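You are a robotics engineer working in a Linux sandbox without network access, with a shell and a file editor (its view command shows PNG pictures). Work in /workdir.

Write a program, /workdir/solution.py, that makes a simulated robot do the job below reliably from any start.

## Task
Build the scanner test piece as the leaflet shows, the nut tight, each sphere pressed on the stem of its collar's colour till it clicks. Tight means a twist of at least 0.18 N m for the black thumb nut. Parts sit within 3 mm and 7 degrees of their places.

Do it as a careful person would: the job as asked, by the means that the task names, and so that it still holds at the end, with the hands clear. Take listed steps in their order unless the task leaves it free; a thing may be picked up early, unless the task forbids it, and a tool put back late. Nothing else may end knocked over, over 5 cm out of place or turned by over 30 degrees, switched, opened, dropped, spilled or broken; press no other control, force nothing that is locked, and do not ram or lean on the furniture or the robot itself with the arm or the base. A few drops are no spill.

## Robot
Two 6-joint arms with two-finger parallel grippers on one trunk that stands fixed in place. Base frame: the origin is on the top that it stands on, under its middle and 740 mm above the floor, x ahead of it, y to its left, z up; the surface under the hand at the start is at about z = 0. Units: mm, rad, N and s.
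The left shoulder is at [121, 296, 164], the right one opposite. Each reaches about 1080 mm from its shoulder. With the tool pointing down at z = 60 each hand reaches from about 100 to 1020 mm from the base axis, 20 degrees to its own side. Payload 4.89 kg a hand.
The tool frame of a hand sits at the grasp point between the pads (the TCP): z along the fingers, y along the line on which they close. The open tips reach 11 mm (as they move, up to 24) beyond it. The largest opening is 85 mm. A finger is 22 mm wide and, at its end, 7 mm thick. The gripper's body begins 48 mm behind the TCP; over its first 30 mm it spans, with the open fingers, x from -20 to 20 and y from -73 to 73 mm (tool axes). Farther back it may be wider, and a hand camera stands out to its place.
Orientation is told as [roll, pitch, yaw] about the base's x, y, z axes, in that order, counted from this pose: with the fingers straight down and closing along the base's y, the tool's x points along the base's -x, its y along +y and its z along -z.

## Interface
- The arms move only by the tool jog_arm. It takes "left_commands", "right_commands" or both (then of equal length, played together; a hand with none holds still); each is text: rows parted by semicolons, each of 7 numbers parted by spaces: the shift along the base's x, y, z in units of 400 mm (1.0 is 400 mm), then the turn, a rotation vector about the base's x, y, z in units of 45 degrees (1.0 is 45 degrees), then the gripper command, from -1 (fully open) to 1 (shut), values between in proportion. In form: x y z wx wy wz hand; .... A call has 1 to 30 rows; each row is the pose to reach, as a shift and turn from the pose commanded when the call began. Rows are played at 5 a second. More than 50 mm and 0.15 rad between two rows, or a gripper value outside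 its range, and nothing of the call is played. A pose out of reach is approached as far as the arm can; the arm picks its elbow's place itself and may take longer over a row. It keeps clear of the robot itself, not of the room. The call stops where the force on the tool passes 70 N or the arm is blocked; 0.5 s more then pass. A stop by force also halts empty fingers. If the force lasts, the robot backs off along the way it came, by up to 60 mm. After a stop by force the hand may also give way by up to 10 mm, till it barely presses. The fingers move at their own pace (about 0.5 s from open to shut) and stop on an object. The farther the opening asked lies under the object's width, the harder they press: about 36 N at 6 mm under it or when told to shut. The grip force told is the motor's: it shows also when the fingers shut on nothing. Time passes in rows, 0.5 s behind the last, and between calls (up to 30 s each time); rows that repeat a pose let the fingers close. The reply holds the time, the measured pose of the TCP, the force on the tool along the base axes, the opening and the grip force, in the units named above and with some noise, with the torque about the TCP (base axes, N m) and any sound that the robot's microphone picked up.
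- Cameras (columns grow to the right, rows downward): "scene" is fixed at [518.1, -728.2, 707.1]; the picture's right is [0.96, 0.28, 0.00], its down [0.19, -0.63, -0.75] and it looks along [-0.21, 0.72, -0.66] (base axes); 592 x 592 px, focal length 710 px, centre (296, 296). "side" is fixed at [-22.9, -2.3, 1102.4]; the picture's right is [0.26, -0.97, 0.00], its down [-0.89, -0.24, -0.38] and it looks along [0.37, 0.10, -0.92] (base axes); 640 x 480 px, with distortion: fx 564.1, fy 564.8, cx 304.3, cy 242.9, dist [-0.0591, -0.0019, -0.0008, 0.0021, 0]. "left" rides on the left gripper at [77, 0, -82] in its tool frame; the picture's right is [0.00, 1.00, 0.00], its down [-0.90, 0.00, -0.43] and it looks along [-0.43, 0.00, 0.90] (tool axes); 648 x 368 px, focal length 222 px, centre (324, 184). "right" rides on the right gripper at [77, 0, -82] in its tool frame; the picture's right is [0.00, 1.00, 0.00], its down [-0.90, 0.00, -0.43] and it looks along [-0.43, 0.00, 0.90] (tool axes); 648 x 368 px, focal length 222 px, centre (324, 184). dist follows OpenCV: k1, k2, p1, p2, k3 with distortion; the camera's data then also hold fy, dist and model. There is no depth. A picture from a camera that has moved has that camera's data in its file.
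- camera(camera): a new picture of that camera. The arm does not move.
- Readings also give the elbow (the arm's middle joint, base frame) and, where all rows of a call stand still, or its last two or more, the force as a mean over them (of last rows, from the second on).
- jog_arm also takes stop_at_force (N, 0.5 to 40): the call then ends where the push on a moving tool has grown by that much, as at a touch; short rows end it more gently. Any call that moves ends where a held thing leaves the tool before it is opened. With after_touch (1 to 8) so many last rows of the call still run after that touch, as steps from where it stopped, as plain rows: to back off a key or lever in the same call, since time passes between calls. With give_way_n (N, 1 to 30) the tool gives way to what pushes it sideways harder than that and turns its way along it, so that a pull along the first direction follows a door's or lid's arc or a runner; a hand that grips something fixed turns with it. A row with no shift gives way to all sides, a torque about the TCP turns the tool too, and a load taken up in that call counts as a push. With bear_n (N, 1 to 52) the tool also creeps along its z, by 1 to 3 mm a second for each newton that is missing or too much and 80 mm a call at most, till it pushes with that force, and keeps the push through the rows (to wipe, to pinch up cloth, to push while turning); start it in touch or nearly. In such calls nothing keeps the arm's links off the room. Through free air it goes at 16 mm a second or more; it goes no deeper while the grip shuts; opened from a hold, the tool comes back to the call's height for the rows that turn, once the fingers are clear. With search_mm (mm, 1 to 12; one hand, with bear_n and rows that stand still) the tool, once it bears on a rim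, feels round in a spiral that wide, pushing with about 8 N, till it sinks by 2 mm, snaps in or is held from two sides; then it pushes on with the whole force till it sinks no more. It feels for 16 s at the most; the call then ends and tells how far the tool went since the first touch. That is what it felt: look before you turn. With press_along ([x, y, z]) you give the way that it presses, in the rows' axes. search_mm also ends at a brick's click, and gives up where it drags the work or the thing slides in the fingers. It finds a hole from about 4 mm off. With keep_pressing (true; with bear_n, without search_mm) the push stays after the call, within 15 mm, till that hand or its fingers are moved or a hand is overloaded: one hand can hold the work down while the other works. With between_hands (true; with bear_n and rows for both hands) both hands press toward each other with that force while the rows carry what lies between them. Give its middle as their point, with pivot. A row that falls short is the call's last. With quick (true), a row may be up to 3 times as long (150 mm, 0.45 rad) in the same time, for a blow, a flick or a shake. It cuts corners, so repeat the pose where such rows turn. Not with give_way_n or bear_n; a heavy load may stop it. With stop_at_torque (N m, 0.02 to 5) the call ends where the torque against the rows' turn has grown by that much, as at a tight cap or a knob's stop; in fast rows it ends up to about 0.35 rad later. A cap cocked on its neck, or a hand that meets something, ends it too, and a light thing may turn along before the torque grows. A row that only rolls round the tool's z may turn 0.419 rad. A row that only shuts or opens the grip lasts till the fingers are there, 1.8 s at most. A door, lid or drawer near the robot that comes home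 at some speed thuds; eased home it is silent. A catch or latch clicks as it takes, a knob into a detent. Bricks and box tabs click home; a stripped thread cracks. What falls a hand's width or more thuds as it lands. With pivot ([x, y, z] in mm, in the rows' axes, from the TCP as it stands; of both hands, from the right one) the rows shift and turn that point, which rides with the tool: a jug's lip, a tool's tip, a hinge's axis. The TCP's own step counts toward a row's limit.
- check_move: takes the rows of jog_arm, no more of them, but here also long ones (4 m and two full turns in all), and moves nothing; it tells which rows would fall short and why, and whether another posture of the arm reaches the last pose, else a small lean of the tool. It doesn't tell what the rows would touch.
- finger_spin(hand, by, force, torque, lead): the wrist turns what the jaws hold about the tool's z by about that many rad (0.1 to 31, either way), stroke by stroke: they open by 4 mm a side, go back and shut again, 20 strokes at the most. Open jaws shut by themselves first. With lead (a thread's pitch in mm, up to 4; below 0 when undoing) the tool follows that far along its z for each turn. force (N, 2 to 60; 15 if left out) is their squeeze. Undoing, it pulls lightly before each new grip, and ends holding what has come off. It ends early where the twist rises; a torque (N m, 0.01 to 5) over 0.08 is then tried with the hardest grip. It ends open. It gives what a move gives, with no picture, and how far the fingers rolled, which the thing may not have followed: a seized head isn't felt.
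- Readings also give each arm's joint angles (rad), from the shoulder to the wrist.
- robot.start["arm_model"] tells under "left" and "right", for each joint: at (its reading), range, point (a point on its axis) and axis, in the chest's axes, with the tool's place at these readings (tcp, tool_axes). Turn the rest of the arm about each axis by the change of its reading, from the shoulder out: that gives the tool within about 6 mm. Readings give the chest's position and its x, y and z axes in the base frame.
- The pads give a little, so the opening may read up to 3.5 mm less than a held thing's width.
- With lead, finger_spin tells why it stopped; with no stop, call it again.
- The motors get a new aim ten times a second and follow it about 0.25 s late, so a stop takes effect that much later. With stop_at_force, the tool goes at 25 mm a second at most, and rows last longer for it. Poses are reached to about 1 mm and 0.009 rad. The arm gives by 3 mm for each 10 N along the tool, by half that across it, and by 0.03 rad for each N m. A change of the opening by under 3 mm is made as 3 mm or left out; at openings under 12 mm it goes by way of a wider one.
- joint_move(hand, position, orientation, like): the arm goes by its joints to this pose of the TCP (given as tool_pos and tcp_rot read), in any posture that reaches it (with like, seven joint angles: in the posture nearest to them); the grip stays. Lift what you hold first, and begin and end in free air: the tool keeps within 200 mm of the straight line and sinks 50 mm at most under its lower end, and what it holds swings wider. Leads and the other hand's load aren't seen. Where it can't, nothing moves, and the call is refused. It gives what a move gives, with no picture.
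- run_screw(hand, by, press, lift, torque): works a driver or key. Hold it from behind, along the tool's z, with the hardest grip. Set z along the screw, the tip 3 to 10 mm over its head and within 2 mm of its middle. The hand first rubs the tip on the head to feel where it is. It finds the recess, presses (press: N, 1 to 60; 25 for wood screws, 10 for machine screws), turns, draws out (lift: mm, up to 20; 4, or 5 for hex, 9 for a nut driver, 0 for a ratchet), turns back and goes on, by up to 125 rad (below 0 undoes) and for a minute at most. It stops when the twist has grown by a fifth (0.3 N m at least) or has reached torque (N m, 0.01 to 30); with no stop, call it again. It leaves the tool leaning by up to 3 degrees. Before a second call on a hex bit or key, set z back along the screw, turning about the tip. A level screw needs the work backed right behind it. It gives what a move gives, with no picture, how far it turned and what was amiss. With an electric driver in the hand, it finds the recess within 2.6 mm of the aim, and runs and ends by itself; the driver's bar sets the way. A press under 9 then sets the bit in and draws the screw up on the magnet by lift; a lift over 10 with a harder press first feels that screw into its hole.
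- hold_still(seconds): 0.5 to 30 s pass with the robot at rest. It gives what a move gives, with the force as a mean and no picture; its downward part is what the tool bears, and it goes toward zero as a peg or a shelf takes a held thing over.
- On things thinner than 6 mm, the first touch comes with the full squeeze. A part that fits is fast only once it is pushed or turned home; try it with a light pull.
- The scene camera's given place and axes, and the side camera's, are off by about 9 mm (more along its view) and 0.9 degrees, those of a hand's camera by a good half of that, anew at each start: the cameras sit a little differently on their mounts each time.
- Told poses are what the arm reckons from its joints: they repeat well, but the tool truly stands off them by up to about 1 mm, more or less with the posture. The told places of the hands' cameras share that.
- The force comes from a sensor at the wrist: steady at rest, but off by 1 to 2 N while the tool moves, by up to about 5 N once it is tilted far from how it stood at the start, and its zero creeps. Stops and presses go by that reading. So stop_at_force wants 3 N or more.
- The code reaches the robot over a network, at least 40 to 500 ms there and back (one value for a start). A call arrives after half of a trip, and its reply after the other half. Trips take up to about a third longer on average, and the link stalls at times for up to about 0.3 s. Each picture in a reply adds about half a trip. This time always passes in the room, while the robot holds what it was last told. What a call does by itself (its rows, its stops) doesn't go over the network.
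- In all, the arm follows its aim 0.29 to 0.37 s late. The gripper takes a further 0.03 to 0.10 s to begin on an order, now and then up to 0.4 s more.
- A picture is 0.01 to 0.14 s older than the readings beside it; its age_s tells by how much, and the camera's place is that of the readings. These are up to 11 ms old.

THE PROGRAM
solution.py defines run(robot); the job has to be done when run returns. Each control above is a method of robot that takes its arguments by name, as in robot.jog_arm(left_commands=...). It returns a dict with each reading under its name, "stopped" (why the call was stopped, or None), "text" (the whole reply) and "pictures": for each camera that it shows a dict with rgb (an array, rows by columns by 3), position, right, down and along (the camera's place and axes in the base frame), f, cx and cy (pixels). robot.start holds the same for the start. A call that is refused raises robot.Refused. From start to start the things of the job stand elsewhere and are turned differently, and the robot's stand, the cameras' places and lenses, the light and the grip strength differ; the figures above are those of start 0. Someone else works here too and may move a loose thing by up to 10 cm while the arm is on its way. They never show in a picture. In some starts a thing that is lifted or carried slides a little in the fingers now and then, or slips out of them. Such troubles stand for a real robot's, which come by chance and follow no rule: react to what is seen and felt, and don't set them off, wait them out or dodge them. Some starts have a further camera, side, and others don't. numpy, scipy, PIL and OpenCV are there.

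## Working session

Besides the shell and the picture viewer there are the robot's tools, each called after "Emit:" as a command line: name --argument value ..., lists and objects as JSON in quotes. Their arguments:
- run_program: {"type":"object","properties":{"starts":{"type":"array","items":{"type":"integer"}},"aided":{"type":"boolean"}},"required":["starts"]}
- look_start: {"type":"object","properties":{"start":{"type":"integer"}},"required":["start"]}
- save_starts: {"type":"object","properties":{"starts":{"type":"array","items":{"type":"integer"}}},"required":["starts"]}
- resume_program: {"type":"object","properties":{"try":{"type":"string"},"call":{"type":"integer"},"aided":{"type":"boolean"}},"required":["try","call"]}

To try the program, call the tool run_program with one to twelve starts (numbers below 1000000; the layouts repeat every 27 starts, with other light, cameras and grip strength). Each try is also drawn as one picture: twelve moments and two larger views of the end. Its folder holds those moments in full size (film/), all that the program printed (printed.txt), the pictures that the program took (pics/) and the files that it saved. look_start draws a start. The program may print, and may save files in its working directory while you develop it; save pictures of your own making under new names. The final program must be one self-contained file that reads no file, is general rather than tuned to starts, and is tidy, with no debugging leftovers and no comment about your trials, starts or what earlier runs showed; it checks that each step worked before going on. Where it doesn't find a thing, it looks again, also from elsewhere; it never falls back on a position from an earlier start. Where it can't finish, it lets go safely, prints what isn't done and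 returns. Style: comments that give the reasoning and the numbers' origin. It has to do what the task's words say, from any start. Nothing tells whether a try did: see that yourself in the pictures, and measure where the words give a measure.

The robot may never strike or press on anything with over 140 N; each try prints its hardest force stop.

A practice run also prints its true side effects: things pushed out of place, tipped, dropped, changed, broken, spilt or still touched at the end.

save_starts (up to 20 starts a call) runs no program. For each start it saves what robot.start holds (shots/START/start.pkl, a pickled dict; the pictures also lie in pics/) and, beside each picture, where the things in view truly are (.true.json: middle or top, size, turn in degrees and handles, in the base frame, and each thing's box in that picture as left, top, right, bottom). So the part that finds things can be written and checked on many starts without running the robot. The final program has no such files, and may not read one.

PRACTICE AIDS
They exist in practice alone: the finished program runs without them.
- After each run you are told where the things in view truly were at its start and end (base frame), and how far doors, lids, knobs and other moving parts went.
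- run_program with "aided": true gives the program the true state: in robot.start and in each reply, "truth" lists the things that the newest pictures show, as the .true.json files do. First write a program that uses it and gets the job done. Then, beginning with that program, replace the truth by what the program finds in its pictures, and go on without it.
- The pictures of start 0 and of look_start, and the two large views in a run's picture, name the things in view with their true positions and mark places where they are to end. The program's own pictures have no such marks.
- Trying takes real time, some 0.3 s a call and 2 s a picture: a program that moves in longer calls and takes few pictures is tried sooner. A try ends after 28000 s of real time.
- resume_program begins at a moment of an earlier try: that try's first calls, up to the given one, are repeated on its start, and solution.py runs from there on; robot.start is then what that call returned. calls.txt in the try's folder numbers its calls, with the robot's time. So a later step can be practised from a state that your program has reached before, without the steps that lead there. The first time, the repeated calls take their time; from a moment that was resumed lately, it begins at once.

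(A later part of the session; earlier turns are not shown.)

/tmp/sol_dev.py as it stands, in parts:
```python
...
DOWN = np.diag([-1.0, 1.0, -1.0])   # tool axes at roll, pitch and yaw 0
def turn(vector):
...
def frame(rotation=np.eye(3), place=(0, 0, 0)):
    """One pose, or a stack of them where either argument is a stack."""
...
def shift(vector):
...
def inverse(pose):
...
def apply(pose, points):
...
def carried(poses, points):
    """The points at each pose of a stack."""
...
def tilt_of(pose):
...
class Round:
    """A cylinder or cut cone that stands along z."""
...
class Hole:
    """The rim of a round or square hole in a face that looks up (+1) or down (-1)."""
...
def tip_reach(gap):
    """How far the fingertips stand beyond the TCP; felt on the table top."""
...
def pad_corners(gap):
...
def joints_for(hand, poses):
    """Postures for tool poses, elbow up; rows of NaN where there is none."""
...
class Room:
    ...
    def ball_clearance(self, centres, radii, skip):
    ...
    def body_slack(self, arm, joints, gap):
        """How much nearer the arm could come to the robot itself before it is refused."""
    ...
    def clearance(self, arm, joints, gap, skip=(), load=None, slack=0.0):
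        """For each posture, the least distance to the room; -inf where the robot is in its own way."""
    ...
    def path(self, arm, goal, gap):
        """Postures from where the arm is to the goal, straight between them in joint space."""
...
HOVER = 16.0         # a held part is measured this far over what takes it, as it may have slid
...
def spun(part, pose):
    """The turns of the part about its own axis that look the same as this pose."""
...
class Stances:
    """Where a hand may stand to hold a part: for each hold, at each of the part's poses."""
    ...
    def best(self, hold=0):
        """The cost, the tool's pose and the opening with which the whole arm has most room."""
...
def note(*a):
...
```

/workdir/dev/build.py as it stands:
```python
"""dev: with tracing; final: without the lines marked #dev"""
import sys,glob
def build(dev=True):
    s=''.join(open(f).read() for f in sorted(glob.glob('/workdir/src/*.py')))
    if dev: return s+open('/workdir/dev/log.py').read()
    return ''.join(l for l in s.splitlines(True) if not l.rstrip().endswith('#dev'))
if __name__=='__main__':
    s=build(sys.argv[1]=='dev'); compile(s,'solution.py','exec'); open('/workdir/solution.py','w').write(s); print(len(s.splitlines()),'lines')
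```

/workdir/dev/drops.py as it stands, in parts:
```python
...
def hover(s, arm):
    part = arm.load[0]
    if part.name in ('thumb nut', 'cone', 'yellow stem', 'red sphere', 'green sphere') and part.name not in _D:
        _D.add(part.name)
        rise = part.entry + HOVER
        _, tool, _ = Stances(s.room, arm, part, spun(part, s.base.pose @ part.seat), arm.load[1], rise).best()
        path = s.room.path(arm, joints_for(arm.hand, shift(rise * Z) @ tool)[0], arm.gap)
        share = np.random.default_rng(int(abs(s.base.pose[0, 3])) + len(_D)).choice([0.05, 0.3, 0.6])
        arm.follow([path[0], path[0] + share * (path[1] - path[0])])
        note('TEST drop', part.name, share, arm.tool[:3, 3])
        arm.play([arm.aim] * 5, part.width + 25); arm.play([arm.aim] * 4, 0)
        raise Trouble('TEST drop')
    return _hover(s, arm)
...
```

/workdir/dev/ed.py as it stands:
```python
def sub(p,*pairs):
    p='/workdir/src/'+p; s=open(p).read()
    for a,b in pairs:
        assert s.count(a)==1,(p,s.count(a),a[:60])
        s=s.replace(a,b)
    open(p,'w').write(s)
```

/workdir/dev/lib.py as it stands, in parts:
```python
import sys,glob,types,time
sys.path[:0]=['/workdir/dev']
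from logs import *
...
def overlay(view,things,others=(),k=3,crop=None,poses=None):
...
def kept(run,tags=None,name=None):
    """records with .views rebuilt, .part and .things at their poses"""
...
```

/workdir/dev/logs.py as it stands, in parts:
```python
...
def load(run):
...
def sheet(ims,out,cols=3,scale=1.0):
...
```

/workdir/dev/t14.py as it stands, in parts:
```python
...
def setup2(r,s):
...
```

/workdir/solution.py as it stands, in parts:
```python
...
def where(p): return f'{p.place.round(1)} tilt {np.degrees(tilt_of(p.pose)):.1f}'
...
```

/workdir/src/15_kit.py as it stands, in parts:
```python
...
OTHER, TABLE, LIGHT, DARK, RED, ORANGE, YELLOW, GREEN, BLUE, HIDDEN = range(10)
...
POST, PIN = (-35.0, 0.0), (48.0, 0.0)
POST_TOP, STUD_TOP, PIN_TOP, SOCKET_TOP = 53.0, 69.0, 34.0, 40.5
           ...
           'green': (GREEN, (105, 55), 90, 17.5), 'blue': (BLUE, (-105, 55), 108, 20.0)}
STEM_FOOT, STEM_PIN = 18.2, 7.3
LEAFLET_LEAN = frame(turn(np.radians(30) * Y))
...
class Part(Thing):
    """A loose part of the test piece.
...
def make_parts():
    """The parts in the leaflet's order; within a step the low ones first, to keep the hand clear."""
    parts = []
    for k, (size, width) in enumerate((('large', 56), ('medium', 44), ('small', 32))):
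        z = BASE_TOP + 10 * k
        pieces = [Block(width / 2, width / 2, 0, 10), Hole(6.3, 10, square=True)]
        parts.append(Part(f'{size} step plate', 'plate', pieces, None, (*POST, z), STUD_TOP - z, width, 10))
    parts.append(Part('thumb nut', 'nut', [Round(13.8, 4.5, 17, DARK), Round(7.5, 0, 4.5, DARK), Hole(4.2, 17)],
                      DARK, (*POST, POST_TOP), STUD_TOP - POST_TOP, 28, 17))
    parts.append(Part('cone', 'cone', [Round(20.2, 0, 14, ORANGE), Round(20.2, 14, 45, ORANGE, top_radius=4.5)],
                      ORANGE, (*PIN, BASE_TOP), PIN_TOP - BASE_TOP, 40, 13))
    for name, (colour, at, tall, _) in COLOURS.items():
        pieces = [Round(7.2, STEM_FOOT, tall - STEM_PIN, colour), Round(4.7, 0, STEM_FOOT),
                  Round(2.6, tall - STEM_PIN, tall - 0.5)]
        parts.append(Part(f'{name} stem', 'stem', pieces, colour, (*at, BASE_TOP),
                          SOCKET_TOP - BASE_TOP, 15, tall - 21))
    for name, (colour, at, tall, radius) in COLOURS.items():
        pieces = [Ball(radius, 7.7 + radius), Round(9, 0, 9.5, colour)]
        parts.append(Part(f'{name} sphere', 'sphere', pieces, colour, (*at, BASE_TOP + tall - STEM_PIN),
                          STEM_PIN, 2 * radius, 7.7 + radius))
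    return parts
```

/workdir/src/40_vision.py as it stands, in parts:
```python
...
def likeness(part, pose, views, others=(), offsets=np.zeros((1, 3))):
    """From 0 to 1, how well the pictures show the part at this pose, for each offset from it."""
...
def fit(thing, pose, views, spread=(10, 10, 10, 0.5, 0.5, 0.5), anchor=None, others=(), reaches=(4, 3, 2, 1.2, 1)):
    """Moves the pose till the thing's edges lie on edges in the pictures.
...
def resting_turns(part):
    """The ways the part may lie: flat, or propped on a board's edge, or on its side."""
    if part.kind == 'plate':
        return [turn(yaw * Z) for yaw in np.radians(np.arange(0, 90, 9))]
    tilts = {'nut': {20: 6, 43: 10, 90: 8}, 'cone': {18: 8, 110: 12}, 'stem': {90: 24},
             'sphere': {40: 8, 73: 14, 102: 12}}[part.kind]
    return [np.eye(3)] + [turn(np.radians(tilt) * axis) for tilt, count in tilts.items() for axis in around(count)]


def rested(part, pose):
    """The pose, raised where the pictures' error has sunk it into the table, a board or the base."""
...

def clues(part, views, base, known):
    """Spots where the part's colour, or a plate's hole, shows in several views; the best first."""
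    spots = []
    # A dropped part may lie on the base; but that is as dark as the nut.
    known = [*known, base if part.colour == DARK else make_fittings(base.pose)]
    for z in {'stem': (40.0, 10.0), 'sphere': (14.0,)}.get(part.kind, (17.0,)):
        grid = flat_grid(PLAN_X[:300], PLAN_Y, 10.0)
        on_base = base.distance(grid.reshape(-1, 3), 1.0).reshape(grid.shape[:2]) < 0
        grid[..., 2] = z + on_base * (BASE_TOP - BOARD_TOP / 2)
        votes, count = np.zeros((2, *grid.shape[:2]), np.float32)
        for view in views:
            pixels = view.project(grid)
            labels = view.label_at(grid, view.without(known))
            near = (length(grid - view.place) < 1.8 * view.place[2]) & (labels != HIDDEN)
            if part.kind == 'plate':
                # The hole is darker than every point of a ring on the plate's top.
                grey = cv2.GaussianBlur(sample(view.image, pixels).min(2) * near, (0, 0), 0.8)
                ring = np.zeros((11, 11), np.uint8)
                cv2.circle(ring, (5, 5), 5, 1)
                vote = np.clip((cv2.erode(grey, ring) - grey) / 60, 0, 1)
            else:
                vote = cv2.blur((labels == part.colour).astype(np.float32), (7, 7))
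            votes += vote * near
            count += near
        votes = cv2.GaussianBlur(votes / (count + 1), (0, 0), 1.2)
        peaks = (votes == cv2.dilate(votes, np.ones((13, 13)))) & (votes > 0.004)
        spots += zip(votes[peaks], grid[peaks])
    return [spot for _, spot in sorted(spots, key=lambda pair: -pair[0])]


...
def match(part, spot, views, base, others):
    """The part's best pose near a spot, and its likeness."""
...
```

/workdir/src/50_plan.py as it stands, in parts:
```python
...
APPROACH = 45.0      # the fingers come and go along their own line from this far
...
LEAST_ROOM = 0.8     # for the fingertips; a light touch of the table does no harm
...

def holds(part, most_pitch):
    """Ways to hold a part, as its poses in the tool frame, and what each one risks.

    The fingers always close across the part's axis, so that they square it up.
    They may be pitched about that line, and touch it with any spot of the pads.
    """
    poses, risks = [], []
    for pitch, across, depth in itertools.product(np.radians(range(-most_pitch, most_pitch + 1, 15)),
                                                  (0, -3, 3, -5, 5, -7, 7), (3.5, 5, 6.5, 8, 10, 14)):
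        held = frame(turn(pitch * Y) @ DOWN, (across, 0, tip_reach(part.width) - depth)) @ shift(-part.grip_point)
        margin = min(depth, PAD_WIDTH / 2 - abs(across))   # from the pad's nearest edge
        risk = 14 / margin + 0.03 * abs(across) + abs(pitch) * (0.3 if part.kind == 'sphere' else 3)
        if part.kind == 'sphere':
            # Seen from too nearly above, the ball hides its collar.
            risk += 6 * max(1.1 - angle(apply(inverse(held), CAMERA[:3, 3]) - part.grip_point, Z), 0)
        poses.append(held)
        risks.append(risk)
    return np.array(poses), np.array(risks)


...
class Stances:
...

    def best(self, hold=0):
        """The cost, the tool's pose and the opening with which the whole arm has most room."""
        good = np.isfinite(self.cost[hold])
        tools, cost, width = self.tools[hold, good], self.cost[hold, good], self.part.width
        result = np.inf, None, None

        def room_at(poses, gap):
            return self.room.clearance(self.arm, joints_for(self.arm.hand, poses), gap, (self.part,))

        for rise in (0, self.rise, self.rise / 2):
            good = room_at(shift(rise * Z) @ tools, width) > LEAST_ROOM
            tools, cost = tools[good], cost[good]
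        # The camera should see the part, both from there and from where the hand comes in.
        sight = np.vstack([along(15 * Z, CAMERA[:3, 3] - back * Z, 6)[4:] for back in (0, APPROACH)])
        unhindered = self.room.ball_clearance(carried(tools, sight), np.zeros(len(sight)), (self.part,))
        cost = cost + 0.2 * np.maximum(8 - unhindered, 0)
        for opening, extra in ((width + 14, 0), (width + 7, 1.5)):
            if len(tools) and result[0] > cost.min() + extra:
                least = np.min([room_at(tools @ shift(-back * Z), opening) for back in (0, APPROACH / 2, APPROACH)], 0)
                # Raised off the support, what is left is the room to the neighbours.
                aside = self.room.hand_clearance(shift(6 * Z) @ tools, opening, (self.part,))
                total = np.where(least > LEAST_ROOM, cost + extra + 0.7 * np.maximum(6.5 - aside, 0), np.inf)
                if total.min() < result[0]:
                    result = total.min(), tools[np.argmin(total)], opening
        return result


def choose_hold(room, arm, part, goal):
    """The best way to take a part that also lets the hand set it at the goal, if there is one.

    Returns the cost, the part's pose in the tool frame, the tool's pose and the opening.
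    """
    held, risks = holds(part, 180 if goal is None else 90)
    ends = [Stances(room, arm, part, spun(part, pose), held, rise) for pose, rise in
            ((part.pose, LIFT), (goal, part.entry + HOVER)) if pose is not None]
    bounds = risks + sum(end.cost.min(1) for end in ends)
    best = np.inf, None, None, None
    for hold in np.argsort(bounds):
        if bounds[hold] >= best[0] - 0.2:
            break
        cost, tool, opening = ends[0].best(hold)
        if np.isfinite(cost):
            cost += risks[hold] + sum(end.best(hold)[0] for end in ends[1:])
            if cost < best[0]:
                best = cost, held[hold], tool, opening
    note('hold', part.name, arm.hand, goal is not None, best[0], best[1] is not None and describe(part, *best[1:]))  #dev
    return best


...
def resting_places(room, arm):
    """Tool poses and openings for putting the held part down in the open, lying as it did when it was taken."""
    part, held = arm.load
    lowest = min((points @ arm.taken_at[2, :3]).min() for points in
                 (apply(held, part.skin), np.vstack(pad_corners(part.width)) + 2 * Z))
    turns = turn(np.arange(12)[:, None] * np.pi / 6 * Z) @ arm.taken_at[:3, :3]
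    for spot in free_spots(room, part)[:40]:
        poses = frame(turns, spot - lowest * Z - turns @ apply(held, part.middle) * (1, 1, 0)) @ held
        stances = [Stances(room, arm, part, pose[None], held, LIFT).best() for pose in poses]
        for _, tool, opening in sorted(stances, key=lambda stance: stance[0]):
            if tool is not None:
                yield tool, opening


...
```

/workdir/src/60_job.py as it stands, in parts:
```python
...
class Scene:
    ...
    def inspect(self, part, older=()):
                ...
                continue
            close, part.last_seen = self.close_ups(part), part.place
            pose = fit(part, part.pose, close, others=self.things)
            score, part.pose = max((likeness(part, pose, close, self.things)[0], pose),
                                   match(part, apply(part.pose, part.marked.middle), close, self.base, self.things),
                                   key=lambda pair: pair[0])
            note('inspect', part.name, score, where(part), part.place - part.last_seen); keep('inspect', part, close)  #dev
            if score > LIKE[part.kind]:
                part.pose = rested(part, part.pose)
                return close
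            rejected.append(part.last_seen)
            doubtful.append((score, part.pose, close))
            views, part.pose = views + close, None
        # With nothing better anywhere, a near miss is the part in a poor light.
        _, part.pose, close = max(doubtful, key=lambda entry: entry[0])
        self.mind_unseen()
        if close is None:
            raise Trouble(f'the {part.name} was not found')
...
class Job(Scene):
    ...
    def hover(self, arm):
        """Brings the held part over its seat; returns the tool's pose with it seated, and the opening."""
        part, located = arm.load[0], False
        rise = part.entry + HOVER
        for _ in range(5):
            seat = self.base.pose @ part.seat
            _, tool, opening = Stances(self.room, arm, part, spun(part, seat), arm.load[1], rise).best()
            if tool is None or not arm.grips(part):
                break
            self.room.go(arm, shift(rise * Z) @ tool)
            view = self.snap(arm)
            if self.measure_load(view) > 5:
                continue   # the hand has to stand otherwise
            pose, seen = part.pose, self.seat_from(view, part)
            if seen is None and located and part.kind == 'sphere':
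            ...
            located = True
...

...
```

View /workdir/v/a.png

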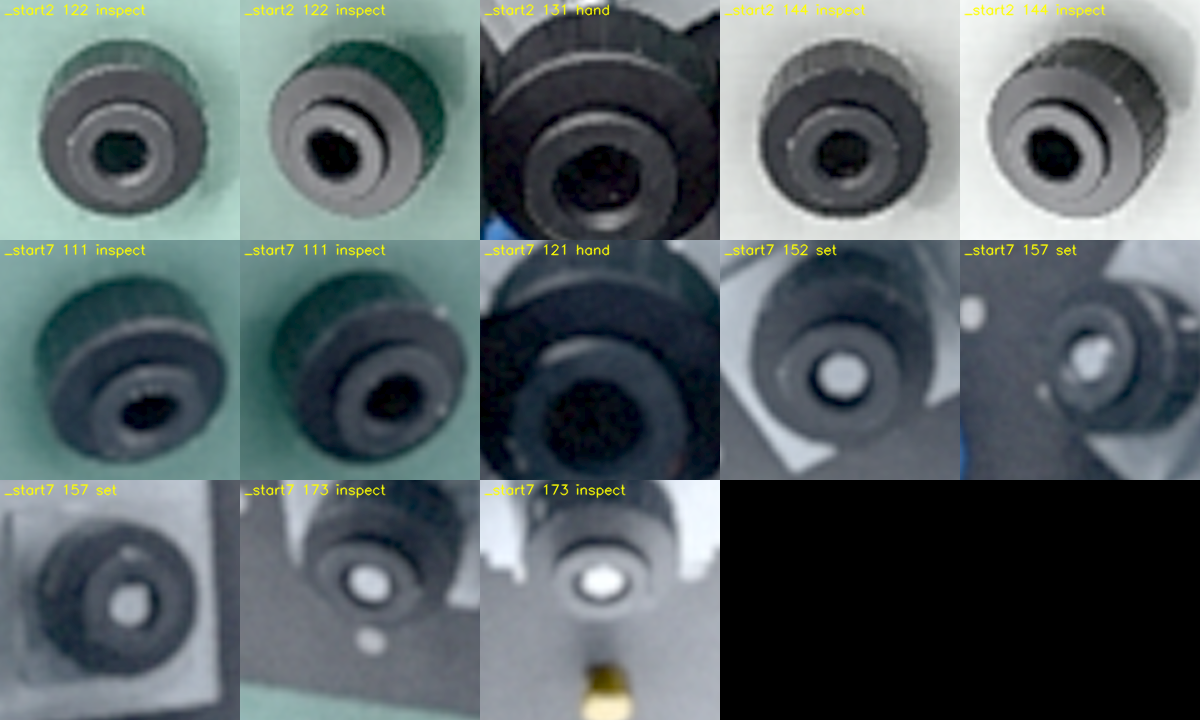

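```bash
cd /workdir && cat > /tmp/e3.py <<'EOF'
import sys; sys.path.insert(0,'/workdir/dev')
from ed import sub
sub('15_kit.py',
("""    parts.append(Part('thumb nut', 'nut', [Round(13.8, 4.5, 17, DARK), Round(7.5, 0, 4.5, DARK), Hole(4.2, 17)],
                      DARK, (*POST, POST_TOP), STUD_TOP - POST_TOP, 28, 17))
""","""    pieces = [Round(13.8, NUT_BOSS, 17, DARK), Round(7.5, 0, NUT_BOSS, DARK), Hole(4.2, 17), Hole(4.2, 0, facing=-1)]
    parts.append(Part('thumb nut', 'nut', pieces, DARK, (*POST, POST_TOP), STUD_TOP - POST_TOP, 28, 17))
"""),
("STEM_FOOT, STEM_PIN = 18.2, 7.3","STEM_FOOT, STEM_PIN, NUT_BOSS = 18.2, 7.3, 4.5"))
sub('40_vision.py',
('''"""The ways the part may lie: flat, or propped on a board's edge, or on its side."""''',
 '''"""The ways the part may lie: flat, propped on a board's edge, on its side, or the nut on its head."""'''),
("'nut': {20: 6, 43: 10, 90: 8}","'nut': {20: 6, 43: 10, 90: 8, 160: 6, 180: 1}"))
EOF
python3 /tmp/e3.py && cat > dev/t20.py <<'EOF'
from lib import *
from multiprocessing import Pool
def f(run):
    out=[]
    for r in kept(run,['inspect'],'thumb nut')[:3]:
        p=r.part; old=np.degrees(tilt_of(p.pose)); spot=apply(p.pose,p.marked.middle)
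        s0=likeness(p,fit(p,p.pose,r.views,others=r.things),r.views,r.things)[0]
        s,pose=match(p,spot,r.views,r.base,r.things)
        # the same place, the other way up
        fl=p.pose@shift(21.5*Z)@frame(turn(np.pi*X)); s2=likeness(p,fit(p,fl,r.views,others=r.things),r.views,r.things)[0]
        out.append(f'{run} {r.n} old {old:.0f} {s0:.2f} flipped {s2:.2f} | match {np.degrees(tilt_of(pose)):.0f} {s:.2f}'+(' <<<' if (tilt_of(pose)>2.2 and s>s0) else ''))
    return out
runs=sorted(x.split('/')[-1] for p in ('017','018','021') for x in glob.glob(f'/workdir/runs/{p}_*'))
with Pool(6) as P:
    for o in P.map(f,runs): print('\n'.join(o))
EOF
cd dev && python3 t20.py
```

```text
017_start10 116 old 1 0.65 flipped 0.42 | match 1 0.65
017_start11 96 old 2 0.62 flipped 0.46 | match 3 0.62
017_start12 97 old 2 0.49 flipped 0.34 | match 2 0.49
017_start14 96 old 2 0.62 flipped 0.40 | match 2 0.61
017_start15 108 old 2 0.53 flipped 0.33 | match 2 0.53
017_start15 119 old 74 0.05 flipped 0.03 | match 79 0.05
017_start15 123 old 2 0.64 flipped 0.40 | match 2 0.64
017_start16 100 old 2 0.54 flipped 0.37 | match 2 0.54
017_start17 98 old 2 0.72 flipped 0.50 | match 2 0.72
017_start26 103 old 2 0.72 flipped 0.48 | match 2 0.72
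017_start3 103 old 3 0.70 flipped 0.46 | match 3 0.70
017_start4 104 old 3 0.69 flipped 0.47 | match 2 0.69
017_start6 113 old 2 0.66 flipped 0.45 | match 2 0.66
017_start9 109 old 3 0.67 flipped 0.43 | match 3 0.67
018_start45 101 old 4 0.63 flipped 0.46 | match 4 0.63
018_start45 112 old 3 0.66 flipped 0.46 | match 3 0.66
018_start46 110 old 1 0.68 flipped 0.45 | match 1 0.68
018_start47 100 old 37 0.55 flipped 0.39 | match 37 0.55
018_start48 103 old 43 0.46 flipped 0.30 | match 43 0.46
018_start49 113 old 29 0.38 flipped 0.31 | match 29 0.37
018_start49 117 old 28 0.38 flipped 0.29 | match 28 0.39
018_start49 154 old 47 0.21 flipped 0.22 | match 87 0.28
018_start50 106 old 1 0.63 flipped 0.40 | match 1 0.63
018_start52 102 old 40 0.45 flipped 0.31 | match 40 0.45
018_start57 98 old 2 0.69 flipped 0.50 | match 3 0.70
018_start60 109 old 2 0.61 flipped 0.40 | match 2 0.61
018_start63 112 old 2 0.69 flipped 0.49 | match 2 0.69
018_start68 97 old 2 0.53 flipped 0.31 | match 2 0.53
018_start69 109 old 2 0.54 flipped 0.34 | match 1 0.54
021_start1 96 old 2 0.61 flipped 0.37 | match 2 0.61
021_start1 111 old 2 0.69 flipped 0.50 | match 2 0.68
021_start2 107 old 41 0.43 flipped 0.29 | match 41 0.43
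021_start2 122 old 4 0.60 flipped 0.61 | match 179 0.61 <<<
021_start2 144 old 5 0.64 flipped 0.59 | match 5 0.65
021_start7 96 old 45 0.44 flipped 0.31 | match 45 0.44
021_start7 111 old 6 0.52 flipped 0.50 | match 6 0.53
021_start7 134 old 6 0.65 flipped 0.60 | match 6 0.66
021_start8 98 old 44 0.50 flipped 0.38 | match 44 0.51
021_start8 114 old 91 0.42 flipped 0.28 | match 91 0.42
```

```bash
cd /workdir/dev && cat > t21.py <<'EOF'
from lib import *
from multiprocessing import Pool
R=[r for run in ('021_start2','021_start7') for r in kept(run,['inspect'],'thumb nut') if r.n in (122,144,165,111,134)]
def nut(rb,hb,hole=4.2,top=17):
    return Part('thumb nut','nut',[Round(13.8,hb,top,DARK),Round(rb,0,hb,DARK),Hole(hole,top),Hole(hole,0,facing=-1)],DARK,(0,0,0),0,28,17)
def f(a):
    p=nut(*a); out=[]
    for r in R:
        fl=r.part.pose@shift((17+a[1])*Z)@frame(turn(np.pi*X)); o=[t for t in r.things if t is not r.part]
        pose=fit(p,fl,r.views,others=o); out.append(likeness(p,pose,r.views,o)[0])
    return a,np.round(out,2),round(np.mean(out),3)
with Pool(6) as P:
    for o in P.map(f,[(rb,hb) for rb in (7,7.5,8,8.5,9) for hb in (3.5,4.5,5.5)]): print(*o)
ims=[]
for r in R:
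    p=nut(7.5,4.5); o=[t for t in r.things if t is not r.part]
    p.pose=fit(p,r.part.pose@shift(21.5*Z)@frame(turn(np.pi*X)),r.views,others=o); print(p.place)
    for v in r.views:
        v.rgb=(255*(v.rgb/255.)**0.6).astype(np.uint8); ims.append(overlay(v,[p],o,k=6,crop=125))
sheet(ims,'/workdir/v/a.png',cols=5)
EOF
python3 t21.py
```

```text
(7, 3.5) [0.62 0.64 0.64 0.53 0.61] 0.609
(7, 4.5) [0.62 0.61 0.62 0.5  0.59] 0.586
(7, 5.5) [0.57 0.58 0.58 0.49 0.59] 0.561
(7.5, 3.5) [0.6  0.61 0.62 0.51 0.61] 0.589
(7.5, 4.5) [0.61 0.59 0.6  0.5  0.6 ] 0.582
(7.5, 5.5) [0.6  0.57 0.58 0.5  0.6 ] 0.568
(8, 3.5) [0.61 0.61 0.61 0.5  0.6 ] 0.587
(8, 4.5) [0.6  0.59 0.59 0.49 0.6 ] 0.575
(8, 5.5) [0.58 0.57 0.58 0.5  0.6 ] 0.565
(8.5, 3.5) [0.59 0.6  0.61 0.5  0.6 ] 0.583
(8.5, 4.5) [0.6  0.59 0.61 0.51 0.6 ] 0.581
(8.5, 5.5) [0.57 0.61 0.61 0.51 0.59] 0.577
(9, 3.5) [0.59 0.6  0.61 0.51 0.58] 0.58
(9, 4.5) [0.6  0.61 0.6  0.52 0.6 ] 0.587
(9, 5.5) [0.6  0.6  0.6  0.53 0.58] 0.58
[ 185.76 -169.31    8.92]
[ 359.83 -199.88   16.83]
[ 359.85 -199.86   16.76]
[ 284.79 -387.28    9.12]
[ 360.57 -120.34   16.03]
```

View /workdir/v/a.png

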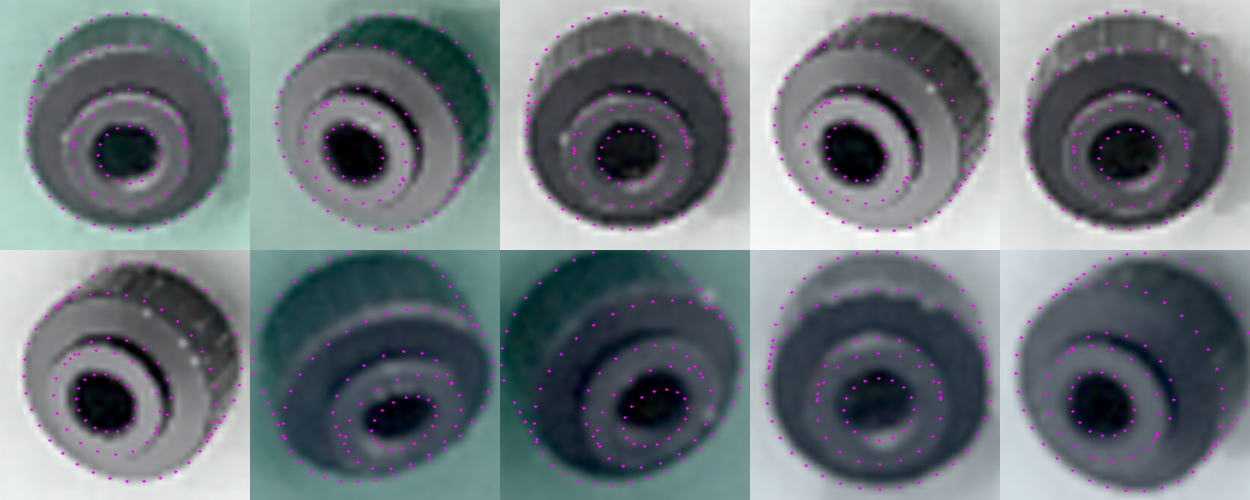

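```bash
cd /workdir && cat > /tmp/e4.py <<'EOF'
import sys; sys.path.insert(0,'/workdir/dev')
from ed import sub
sub('15_kit.py',
("STEM_FOOT, STEM_PIN, NUT_BOSS = 18.2, 7.3, 4.5","STEM_FOOT, STEM_PIN = 18.2, 7.3\nNUT_BOSS, NUT_TOP = 4.5, 17.0"),
("""    pieces = [Round(13.8, NUT_BOSS, 17, DARK), Round(7.5, 0, NUT_BOSS, DARK), Hole(4.2, 17), Hole(4.2, 0, facing=-1)]
    parts.append(Part('thumb nut', 'nut', pieces, DARK, (*POST, POST_TOP), STUD_TOP - POST_TOP, 28, 17))
""","""    pieces = [Round(13.8, NUT_BOSS, NUT_TOP, DARK), Round(7.5, 0, NUT_BOSS, DARK), Hole(4.2, NUT_TOP), Hole(4.2, 0, -1)]
    parts.append(Part('thumb nut', 'nut', pieces, DARK, (*POST, POST_TOP), STUD_TOP - POST_TOP, 28, NUT_TOP))
"""))
sub('40_vision.py',
('''"""The ways the part may lie: flat, propped on a board's edge, on its side, or the nut on its head."""''',
 '''"""The ways the part may lie: flat, or propped on a board's edge, or on its side."""'''),
("'nut': {20: 6, 43: 10, 90: 8, 160: 6, 180: 1}","'nut': {20: 6, 43: 10, 90: 8}"),
('''def clues(part''','''def way_up(part, pose, views, others):
    """The pose, turned over where it is that of a loose nut which has fallen on its head."""
    if part.kind != 'nut' or tilt_of(pose) > np.radians(25) or pose[2, 3] > POST_TOP - 10:
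        return pose
    over = fit(part, pose @ frame(turn(np.pi * X), (NUT_BOSS + NUT_TOP) * Z), views, others=others)
    note('way up', likeness(part, over, views, others)[0] / likeness(part, pose, views, others)[0])  #dev
    # The boss's edges are faint: the pose scores no better where it is true, but a quarter less where it is not.
    return over if likeness(part, over, views, others)[0] > 0.85 * likeness(part, pose, views, others)[0] else pose


def clues(part'''))
sub('50_plan.py',
('''def holds(part, most_pitch):''','''def overturned(pose):
    """Whether a part lies on its head. A hand leans by about 45 degrees either way, so it takes two holds to right it."""
    return tilt_of(pose) > np.radians(150)


def holds(part, pitches):'''),
('''itertools.product(np.radians(range(-most_pitch, most_pitch + 1, 15)),
                                                  (0, -3, 3, -5, 5, -7, 7), (3.5, 5, 6.5, 8, 10, 14)):
        held = frame(turn(pitch * Y) @ DOWN, (across, 0, tip_reach(part.width) - depth)) @ shift(-part.grip_point)
''','''itertools.product(np.radians(pitches), (0, -3, 3, -5, 5, -7, 7),
                                                  (3.5, 5, 6.5, 8, 10, 14)):
        point = NUT_BOSS * Z if part.kind == 'nut' and abs(pitch) > 2 else part.grip_point   # the near face
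        held = frame(turn(pitch * Y) @ DOWN, (across, 0, tip_reach(part.width) - depth)) @ shift(-point)
'''),
('''    held, risks = holds(part, 180 if goal is None else 90)
''','''    most = 180 if goal is None else 90
    held, risks = holds(part, (-135, 135) if overturned(part.pose) else range(-most, most + 1, 15))
'''),
('''    """Tool poses and openings for putting the held part down in the open, lying as it did when it was taken."""
    part, held = arm.load
    lowest = min((points @ arm.taken_at[2, :3]).min() for points in
                 (apply(held, part.skin), np.vstack(pad_corners(part.width)) + 2 * Z))
    turns = turn(np.arange(12)[:, None] * np.pi / 6 * Z) @ arm.taken_at[:3, :3]
''','''    """Tool poses and openings for putting the held part down in the open: as it lay, or on its side if overturned."""
    (part, held), rotation = arm.load, arm.taken_at[:3, :3]
    if overturned(arm.taken_at @ held):
        rotation = min(turn(np.radians([-45 * Y, 45 * Y])) @ DOWN, key=lambda lean: tilt_of(lean @ held[:3, :3]))
    lowest = min((points @ rotation[2]).min() for points in
                 (apply(held, part.skin), np.vstack(pad_corners(part.width)) + 2 * Z))
    turns = turn(np.arange(12)[:, None] * np.pi / 6 * Z) @ rotation
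'''))
sub('60_job.py',
("                part.pose = rested(part, part.pose)\n","                part.pose = rested(part, way_up(part, part.pose, close, self.things))\n"))
EOF
python3 /tmp/e4.py && python3 dev/build.py dev && awk 'length>120' src/*.py | grep -v '#dev' | cut -c1-200;  grep -A62 -m1 "TEST drop cone" runs/021_start1/trace.txt | grep -v "base_in\|None\|inf" | cut -c1-140
```

```text
1988 lines
    """Whether a part lies on its head. A hand leans by about 45 degrees either way, so it takes two holds to right it."""
148 428s TEST drop cone 0.05 [ 175.  -258.8   70.5]
150 432s TROUBLE TEST drop
152 434s recognise cone [0.6] [  40.4 -229.6   13. ] tilt 115.7
156 440s inspect cone 0.74 [  41.2 -230.    14.3] tilt 115.8 [ 0.78 -0.32  1.3 ]
157 445s hold cone right False 8.45 pitch -120 across 0.0 depth 8.0 open 54 lean 12
161 454s pregrasp cone 0.62 [-0.53  0.17  0.07] 0.22
163 457s shows cone 0.57 [-0.26 -0.45 -0.6 ]
164 459s shut 39.2 [-0.18 -0.2   0.54] [-0.4  0.1  0.3]
165 461s TROUBLE the cone cannot be set in as it is held
167 467s hold cone left True 10.98 pitch 60 across 3.0 depth 5.0 open 54 lean 56
169 484s aside cone [ 359.9 -180.1   22.6] tilt 115.6 [-0.2  -0.04  0.5 ]
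176 494s inspect cone 0.7 [ 357.8 -178.7   22. ] tilt 115.4 [-2.11  1.34 -0.61]
176 494s hold cone right True 12.57 pitch 60 across 3.0 depth 3.5 open 54 lean 56
178 501s pregrasp cone 0.61 [-0.14 -0.34 -1.15] 0.81
180 505s shut 54.0 [ -1.71 -14.75  11.3 ] [0.  0.2 0.1]
183 509s TROUBLE the fingers missed the cone
187 513s inspect cone 0.65 [ 357.3 -179.4   21.9] tilt 116.4 [-0.27 -0.32  0.7 ]
187 513s hold cone right True 15.57 pitch 60 across 3.0 depth 3.5 open 54 lean 57
189 518s pregrasp cone 0.61 [ 0.01  0.42 -0.58] 1.08
191 522s shut 54.0 [-0.54 -7.69  5.28] [ 0.1 -0.3 -0.4]
194 526s TROUBLE the fingers missed the cone
198 531s inspect cone 0.65 [ 357.3 -179.2   21.9] tilt 116.2 [-0.09 -0.26  0.37]
198 531s hold cone right True 18.56 pitch 60 across 3.0 depth 3.5 open 54 lean 57
200 536s pregrasp cone 0.61 [-0.1   0.1  -0.52] 0.4
202 539s shows cone 0.63 [ 0.06  0.01 -0.06]
203 541s shut 39.7 [-0.83 -1.6   0.94] [-0.2 -0.2  0.3]
207 551s in hand cone 0.49 [ 0.03 -0.27  0.37] [-0.06  1.66  0.12] [0.47 0.49]
209 555s TROUBLE the cone cannot be set in as it is held
210 559s hold cone right True 11.38 pitch 60 across 3.0 depth 5.0 open 54 lean 58
212 568s aside cone [ 360.2 -180.2   21.2] tilt 118.3 [ 0.16 -0.2  -1.33]
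219 577s inspect cone 0.69 [ 367.3 -180.    21.5] tilt 115.8 [7.13 0.19 0.27]
219 577s hold cone right True 10.34 pitch 60 across 3.0 depth 5.0 open 54 lean 56
221 583s pregrasp cone 0.65 [ 0.08  0.25 -1.03] 0.28
223 586s shows cone 0.68 [ 0.45 -0.45 -0.52]
224 588s shut 39.2 [0.01 0.57 0.36] [0.  0.2 0.2]
228 598s in hand cone 0.47 [-0.56  0.16  0.49] [ 0.05  1.49 -0.1 ] [0.43 0.47]
230 602s TROUBLE the cone cannot be set in as it is held
231 606s hold cone right True 10.53 pitch 60 across 3.0 depth 5.0 open 54 lean 57
233 615s aside cone [ 360.  -179.7   20.6] tilt 117.5 [-0.03  0.24 -1.77]
240 623s inspect cone 0.69 [ 357.9 -181.    21.3] tilt 117.7 [-2.04 -1.25  0.71]
240 623s hold cone right True 10.23 pitch 60 across 3.0 depth 5.0 open 54 lean 58
242 629s pregrasp cone 0.62 [ 0.54  0.08 -1.4 ] 0.85
244 632s shows cone 0.63 [ 0.    0.17 -0.39]
245 634s shut 40.0 [ 0.65 -0.38  0.6 ] [ 0.1 -0.4  0.3]
249 644s in hand cone 0.44 [-0.14 -0.12  0.22] [-0.02  0.99  0.03] [0.44 0.44]
251 648s TROUBLE the cone cannot be set in as it is held
252 652s hold cone right True 10.5 pitch 60 across 3.0 depth 5.0 open 54 lean 58
254 660s aside cone [ 359.7 -180.    20.6] tilt 118.1 [-0.24  0.01 -1.96]
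261 669s inspect cone 0.62 [ 358.2 -183.5   21.7] tilt 115.8 [-1.47 -3.5   1.09]
261 669s hold cone right True 9.3 pitch 45 across 0.0 depth 5.0 open 54 lean 71
263 673s pregrasp cone 0.66 [-0.19  0.15 -0.72] 0.83
265 676s shows cone 0.62 [ 0.23 -0.03 -0.19]
266 678s shut 39.2 [ 0.59  0.   -0.44] [ 0.3 -0.3 -0. ]
```

```bash
cd /workdir/dev && sed -n 1,30p t14.py; grep -n "^20[5-9]\|^21[0]" ../runs/021_start1/trace.txt | cut -c1-150; sed -n '178,183p' ../runs/021_start1/calls.txt | cut -c1-220
```

```text
from t13 import *
import time
def setup2(r,s):
    job=setup(r,s); job.boards=[t for t in r.things if t.name=='board']; job.parts=[t for t in r.things if isinstance(t,Part)]; return job
if __name__=='__main__':
  for run,s in (('013_start5',5),('013_start0',0)):
    for r in kept(run,['inspect']):
        job=setup2(r,s); p=r.part; t=time.time()
        for goal in (r.base.pose@p.seat,None):
            for arm in job.arms_for(p.place):
                b=choose_hold(job.room,arm,p,goal)
                if b[1] is not None: break
            if b[1] is not None: break
        print(s,p.name,arm.hand,goal is not None,round(b[0],2),b[1] is not None and describe(p,*b[1:]),'%.1fs'%(time.time()-t))
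    t=time.time(); print(free_spots(job.room,p)[:5],time.time()-t)
  for r in kept('013_start0',['hand']):
    job=setup2(r,0); v=r.views[0]; v.arm.load=(r.part,r.load); t=time.time(); S._DEV['trace']=sys.stdout; job.measure_load(v)
108:207 551s in hand cone 0.49 [ 0.03 -0.27  0.37] [-0.06  1.66  0.12] [0.47 0.49]
109:209 555s base_in [0 1 3 4 7] [ 0.43 -0.87 -0.07] [-0.01 -0.01  0.17] 0.07
110:209 555s TROUBLE the cone cannot be set in as it is held
111:210 559s hold cone right True 11.38 pitch 60 across 3.0 depth 5.0 open 54 lean 58
178 501.6 s camera
179 503.9 s jog_arm
180 504.9 s jog_arm
181 505.8 s jog_arm
182 507.4 s jog_arm
183 508.9 s jog_arm
```

```bash
cd /workdir/dev && sed -n 1,16p t13.py; cat > t22.py <<'EOF'
from t14 import *
L=load('021_start1')
for n in (179,180,190,191):
    name,kw,o=L[n]; print(n,name,{k:v for k,v in kw.items() if 'commands' not in k},o['stopped'],o['right_tool_pos'],o['right_contact_force'])
for r in kept('021_start1',['hand'],'cone')[:3]:
    job=setup2(r,1); v=r.views[0]; arm=job.arms[v.arm.hand]; p=r.part
    arm.joints=joints_for(arm.hand,v.tool)[0]
    for tag,held in (('planned',r.load),('measured',inverse(v.tool)@p.pose)):
        st=Stances(job.room,arm,p,spun(p,r.base.pose@p.seat),held,p.entry+HOVER)
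        good=np.isfinite(st.cost[0]); T=st.tools[0]
        pads=job.room.ball_clearance(carried(T,np.vstack(pad_corners(p.width))),np.zeros(16),(p,))
        print(r.n,tag,st.best()[0],'reach',np.isfinite(st.joints[:,0]).sum(),'good',good.sum(),'pads',pads[np.isfinite(st.joints[:,0])].max().round(1))
        for g in (p.width,p.width+7): print('    room',job.room.clearance(arm,joints_for(arm.hand,T),g,(p,)).round(1)[np.isfinite(st.joints[:,0])])
EOF
python3 t22.py
```

```text
from lib import *
from fake import Fake
def setup(r,s):
    job=Job(Fake(S,s%27)); job.room.things=r.things; job.room.walls=np.array([700.,700.]); job.base=r.base
    for a in job.arms.values(): a.joints=joints_for(a.hand,frame(DOWN,np.multiply(PARK,(1,SIDES[a.hand],1))))[0]
    return job
if __name__=='__main__':
    r=kept('013_start5',['inspect'],'medium')[0]; job=setup(r,5); p=r.part; print(p.pose)
    held,risks=holds(p); arm=job.arms['right']
    st=Stances(job.room,arm,p,p.pose,held,35)
    T=st.tools.reshape(-1,4,4); q=joints_for('right',T); ok=np.isfinite(st.cost.ravel()); print(len(T),np.isfinite(q[:,0]).sum(),ok.sum())
    sl=job.room.body_slack(arm,q[ok],58.); 
    for k,s,qq in sorted(zip(np.flatnonzero(ok),sl,q[ok]),key=lambda x:-x[1])[:6]: print(describe(p,held[k//4],T[k],0),round(s,1),qq)
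    ok=np.isfinite(q[:,0]); sl=job.room.body_slack(arm,q[ok],58.); c=job.room.hand_clearance(T[ok],44,(p,))
    for k,s,cc in sorted(zip(np.flatnonzero(ok),sl,c),key=lambda x:-min(x[1],x[2]))[:6]: print(describe(p,held[k//4],T[k],0),round(s,1),round(cc,1))
179 jog_arm {'stop_at_force': 6} None [355.6, -203.0, 44.7] [1.7, 0.3, 1.0]
180 jog_arm {'stop_at_force': 6} None [355.6, -203.0, 44.6] [1.9, 0.5, 0.9]
190 jog_arm {'stop_at_force': 6} None [355.5, -196.6, 38.7] [2.2, 0.6, 1.2]
191 jog_arm {'stop_at_force': 6} None [356.5, -196.1, 38.7] [1.7, 0.3, 1.1]
207 planned 1.7820172161245715 reach 21 good 21 pads 5.5
    room [-19.5 -19.5  -inf  -inf  -3.3  -inf  -inf  -inf   3.5   0.7  -3.6  -4.5  -4.5  -4.5  -4.    0.7  -7.5 -27.2 -34.  -26.4 -19.5]
    room [-19.5 -19.5  -inf  -inf  -4.4  -inf  -inf  -inf   3.5   0.7  -3.6  -4.5  -4.5  -4.5  -4.    0.7  -7.5 -27.2 -34.  -26.4 -19.5]
207 measured inf reach 21 good 21 pads 5.6
    room [-23.3 -23.3  -inf  -inf  -4.5  -inf  -inf  -inf  -0.3  -0.3  -7.1  -8.3  -8.3  -8.3  -7.7  -0.3 -13.5 -34.2 -41.2 -33.7 -23.3]
    room [-23.3 -23.3  -inf  -inf  -5.7  -inf  -inf  -inf  -0.3  -0.3  -7.1  -8.3  -8.3  -8.3  -7.7  -0.3 -13.5 -34.2 -41.2 -33.7 -23.3]
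228 planned 2.934582749284803 reach 21 good 21 pads 2.9
    room [-22.1 -22.1  -inf  -inf  -3.5  -inf  -inf  -inf   0.9  -2.4  -5.3  -7.1  -7.1  -7.1  -5.8  -2.4  -6.3 -25.6 -32.2 -24.6 -22.1]
    room [-22.1 -22.1  -inf  -inf  -6.2  -inf  -inf  -inf   0.9  -2.4  -5.3  -7.1  -7.1  -7.1  -5.8  -2.4  -6.3 -25.6 -32.2 -24.6 -22.1]
228 measured inf reach 21 good 21 pads 2.6
    room [-25.9 -25.9  -inf  -inf  -4.2  -inf  -inf  -inf  -2.9  -2.9  -8.8 -10.9 -10.9 -10.9  -9.3  -2.9 -12.5 -32.6 -39.2 -31.4 -25.9]
    room [-25.9 -25.9  -inf  -inf  -7.4  -inf  -inf  -inf  -2.9  -2.9  -8.8 -10.9 -10.9 -10.9  -9.3  -2.9 -12.5 -32.6 -39.2 -31.4 -25.9]
249 planned 2.2022508138877783 reach 21 good 21 pads 3.9
    room [-21.1 -21.1  -inf  -inf  -3.5  -inf  -inf  -inf   1.9  -1.5  -4.5  -6.1  -6.1  -6.1  -5.   -1.5  -6.6 -26.  -32.6 -25.  -21.1]
    room [-21.1 -21.1  -inf  -inf  -5.6  -inf  -inf  -inf   1.9  -1.5  -4.5  -6.1  -6.1  -6.1  -5.   -1.5  -6.6 -26.  -32.6 -25.  -21.1]
249 measured inf reach 21 good 21 pads 3.9
    room [-23.5 -23.5  -inf  -inf  -4.2  -inf  -inf  -inf  -0.5  -1.6  -6.7  -8.5  -8.5  -8.5  -7.2  -1.6 -10.3 -30.3 -37.1 -29.4 -23.5]
    room [-23.5 -23.5  -inf  -inf  -6.5  -inf  -inf  -inf  -0.5  -1.6  -6.7  -8.5  -8.5  -8.5  -7.2  -1.6 -10.3 -30.3 -37.1 -29.4 -23.5]
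```

```bash
cd /workdir/dev && cat > t23.py <<'EOF'
from t14 import *
L=load('021_start1')
r=kept('021_start1',['pregrasp'],'cone')[1]; job=setup2(r,1); arm=job.arms['right']
for n in (177,179,180,190,201):
    name,kw,o=L[n]; q=np.array(o['right_joint angles'])[[0,1,3,4,5,6]]
    print(n,[l for l in o['text'].splitlines() if not l.startswith(('left','right','time','chest'))],q, job.room.body_slack(arm,q[None],54.), job.room.clearance(arm,q,54.,(r.part,)))
EOF
python3 t23.py | cut -c1-600
```

```text
177 [] [-0.55 -0.12  2.74  2.08  0.7   1.09] [15.92] [25.]
179 [] [-0.46  0.02  2.77  2.34  0.65  1.22] [4.22] [11.36]
180 [] [-0.46  0.02  2.77  2.34  0.65  1.21] [4.22] [11.42]
190 [] [-0.44  0.08  2.78  2.4   0.64  1.2 ] [2.53] [5.9]
201 [] [-0.41  0.12  2.78  2.48  0.63  1.24] [2.27] [1.72]
```

```bash
cd /workdir && cat > /tmp/e5.py <<'EOF'
import sys; sys.path.insert(0,'/workdir/dev')
from ed import sub
sub('50_plan.py',
('''    """Whether a part lies on its head. A hand leans by about 45 degrees either way, so it takes two holds to right it."""
''','''    """Whether a part lies on its head. With a hand that leans 45 degrees either way, righting it takes two holds."""
'''),
('''    def best(self, hold=0):
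''','''    def best(self, hold=0, least=LEAST_ROOM):
'''),
('''            good = room_at(shift(rise * Z) @ tools, width) > LEAST_ROOM
            tools, cost = tools[good], cost[good]
''','''            good = room_at(shift(rise * Z) @ tools, width) > least
            tools, cost = tools[good], cost[good]
        if not len(tools):
            return result
        # The robot's limits for nearing itself are known to a few mm only.
        cost = cost + 0.3 * np.maximum(6 - self.room.body_slack(self.arm, joints_for(self.arm.hand, tools), width), 0)
'''),
('''            if len(tools) and result[0] > cost.min() + extra:
                least = np.min([room_at(tools @ shift(-back * Z), opening) for back in (0, APPROACH / 2, APPROACH)], 0)
''','''            if result[0] > cost.min() + extra:
                way = np.min([room_at(tools @ shift(-back * Z), opening) for back in (0, APPROACH / 2, APPROACH)], 0)
'''),
("np.where(least > LEAST_ROOM, cost + extra","np.where(way > least, cost + extra"))
sub('60_job.py',
('''            _, tool, opening = Stances(self.room, arm, part, spun(part, seat), arm.load[1], rise).best()
            if tool is None or''','''            stances = Stances(self.room, arm, part, spun(part, seat), arm.load[1], rise)
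            _, tool, opening = stances.best()
            if tool is None:
                _, tool, opening = stances.best(least=-3)   # if the part has pivoted, some of the arm's play may go
            if tool is None or'''))
EOF
python3 /tmp/e5.py && python3 dev/build.py dev && sed -e "s/('thumb nut', 'cone', 'yellow stem', 'red sphere', 'green sphere')/('thumb nut', 'cone', 'red stem', 'blue stem', 'yellow sphere', 'blue sphere')/" dev/drops.py >> solution.py && python3 -c "import solution"; awk 'length>120' src/*.py | grep -v '#dev' | cut -c1-200
```

```text
1995 lines
```

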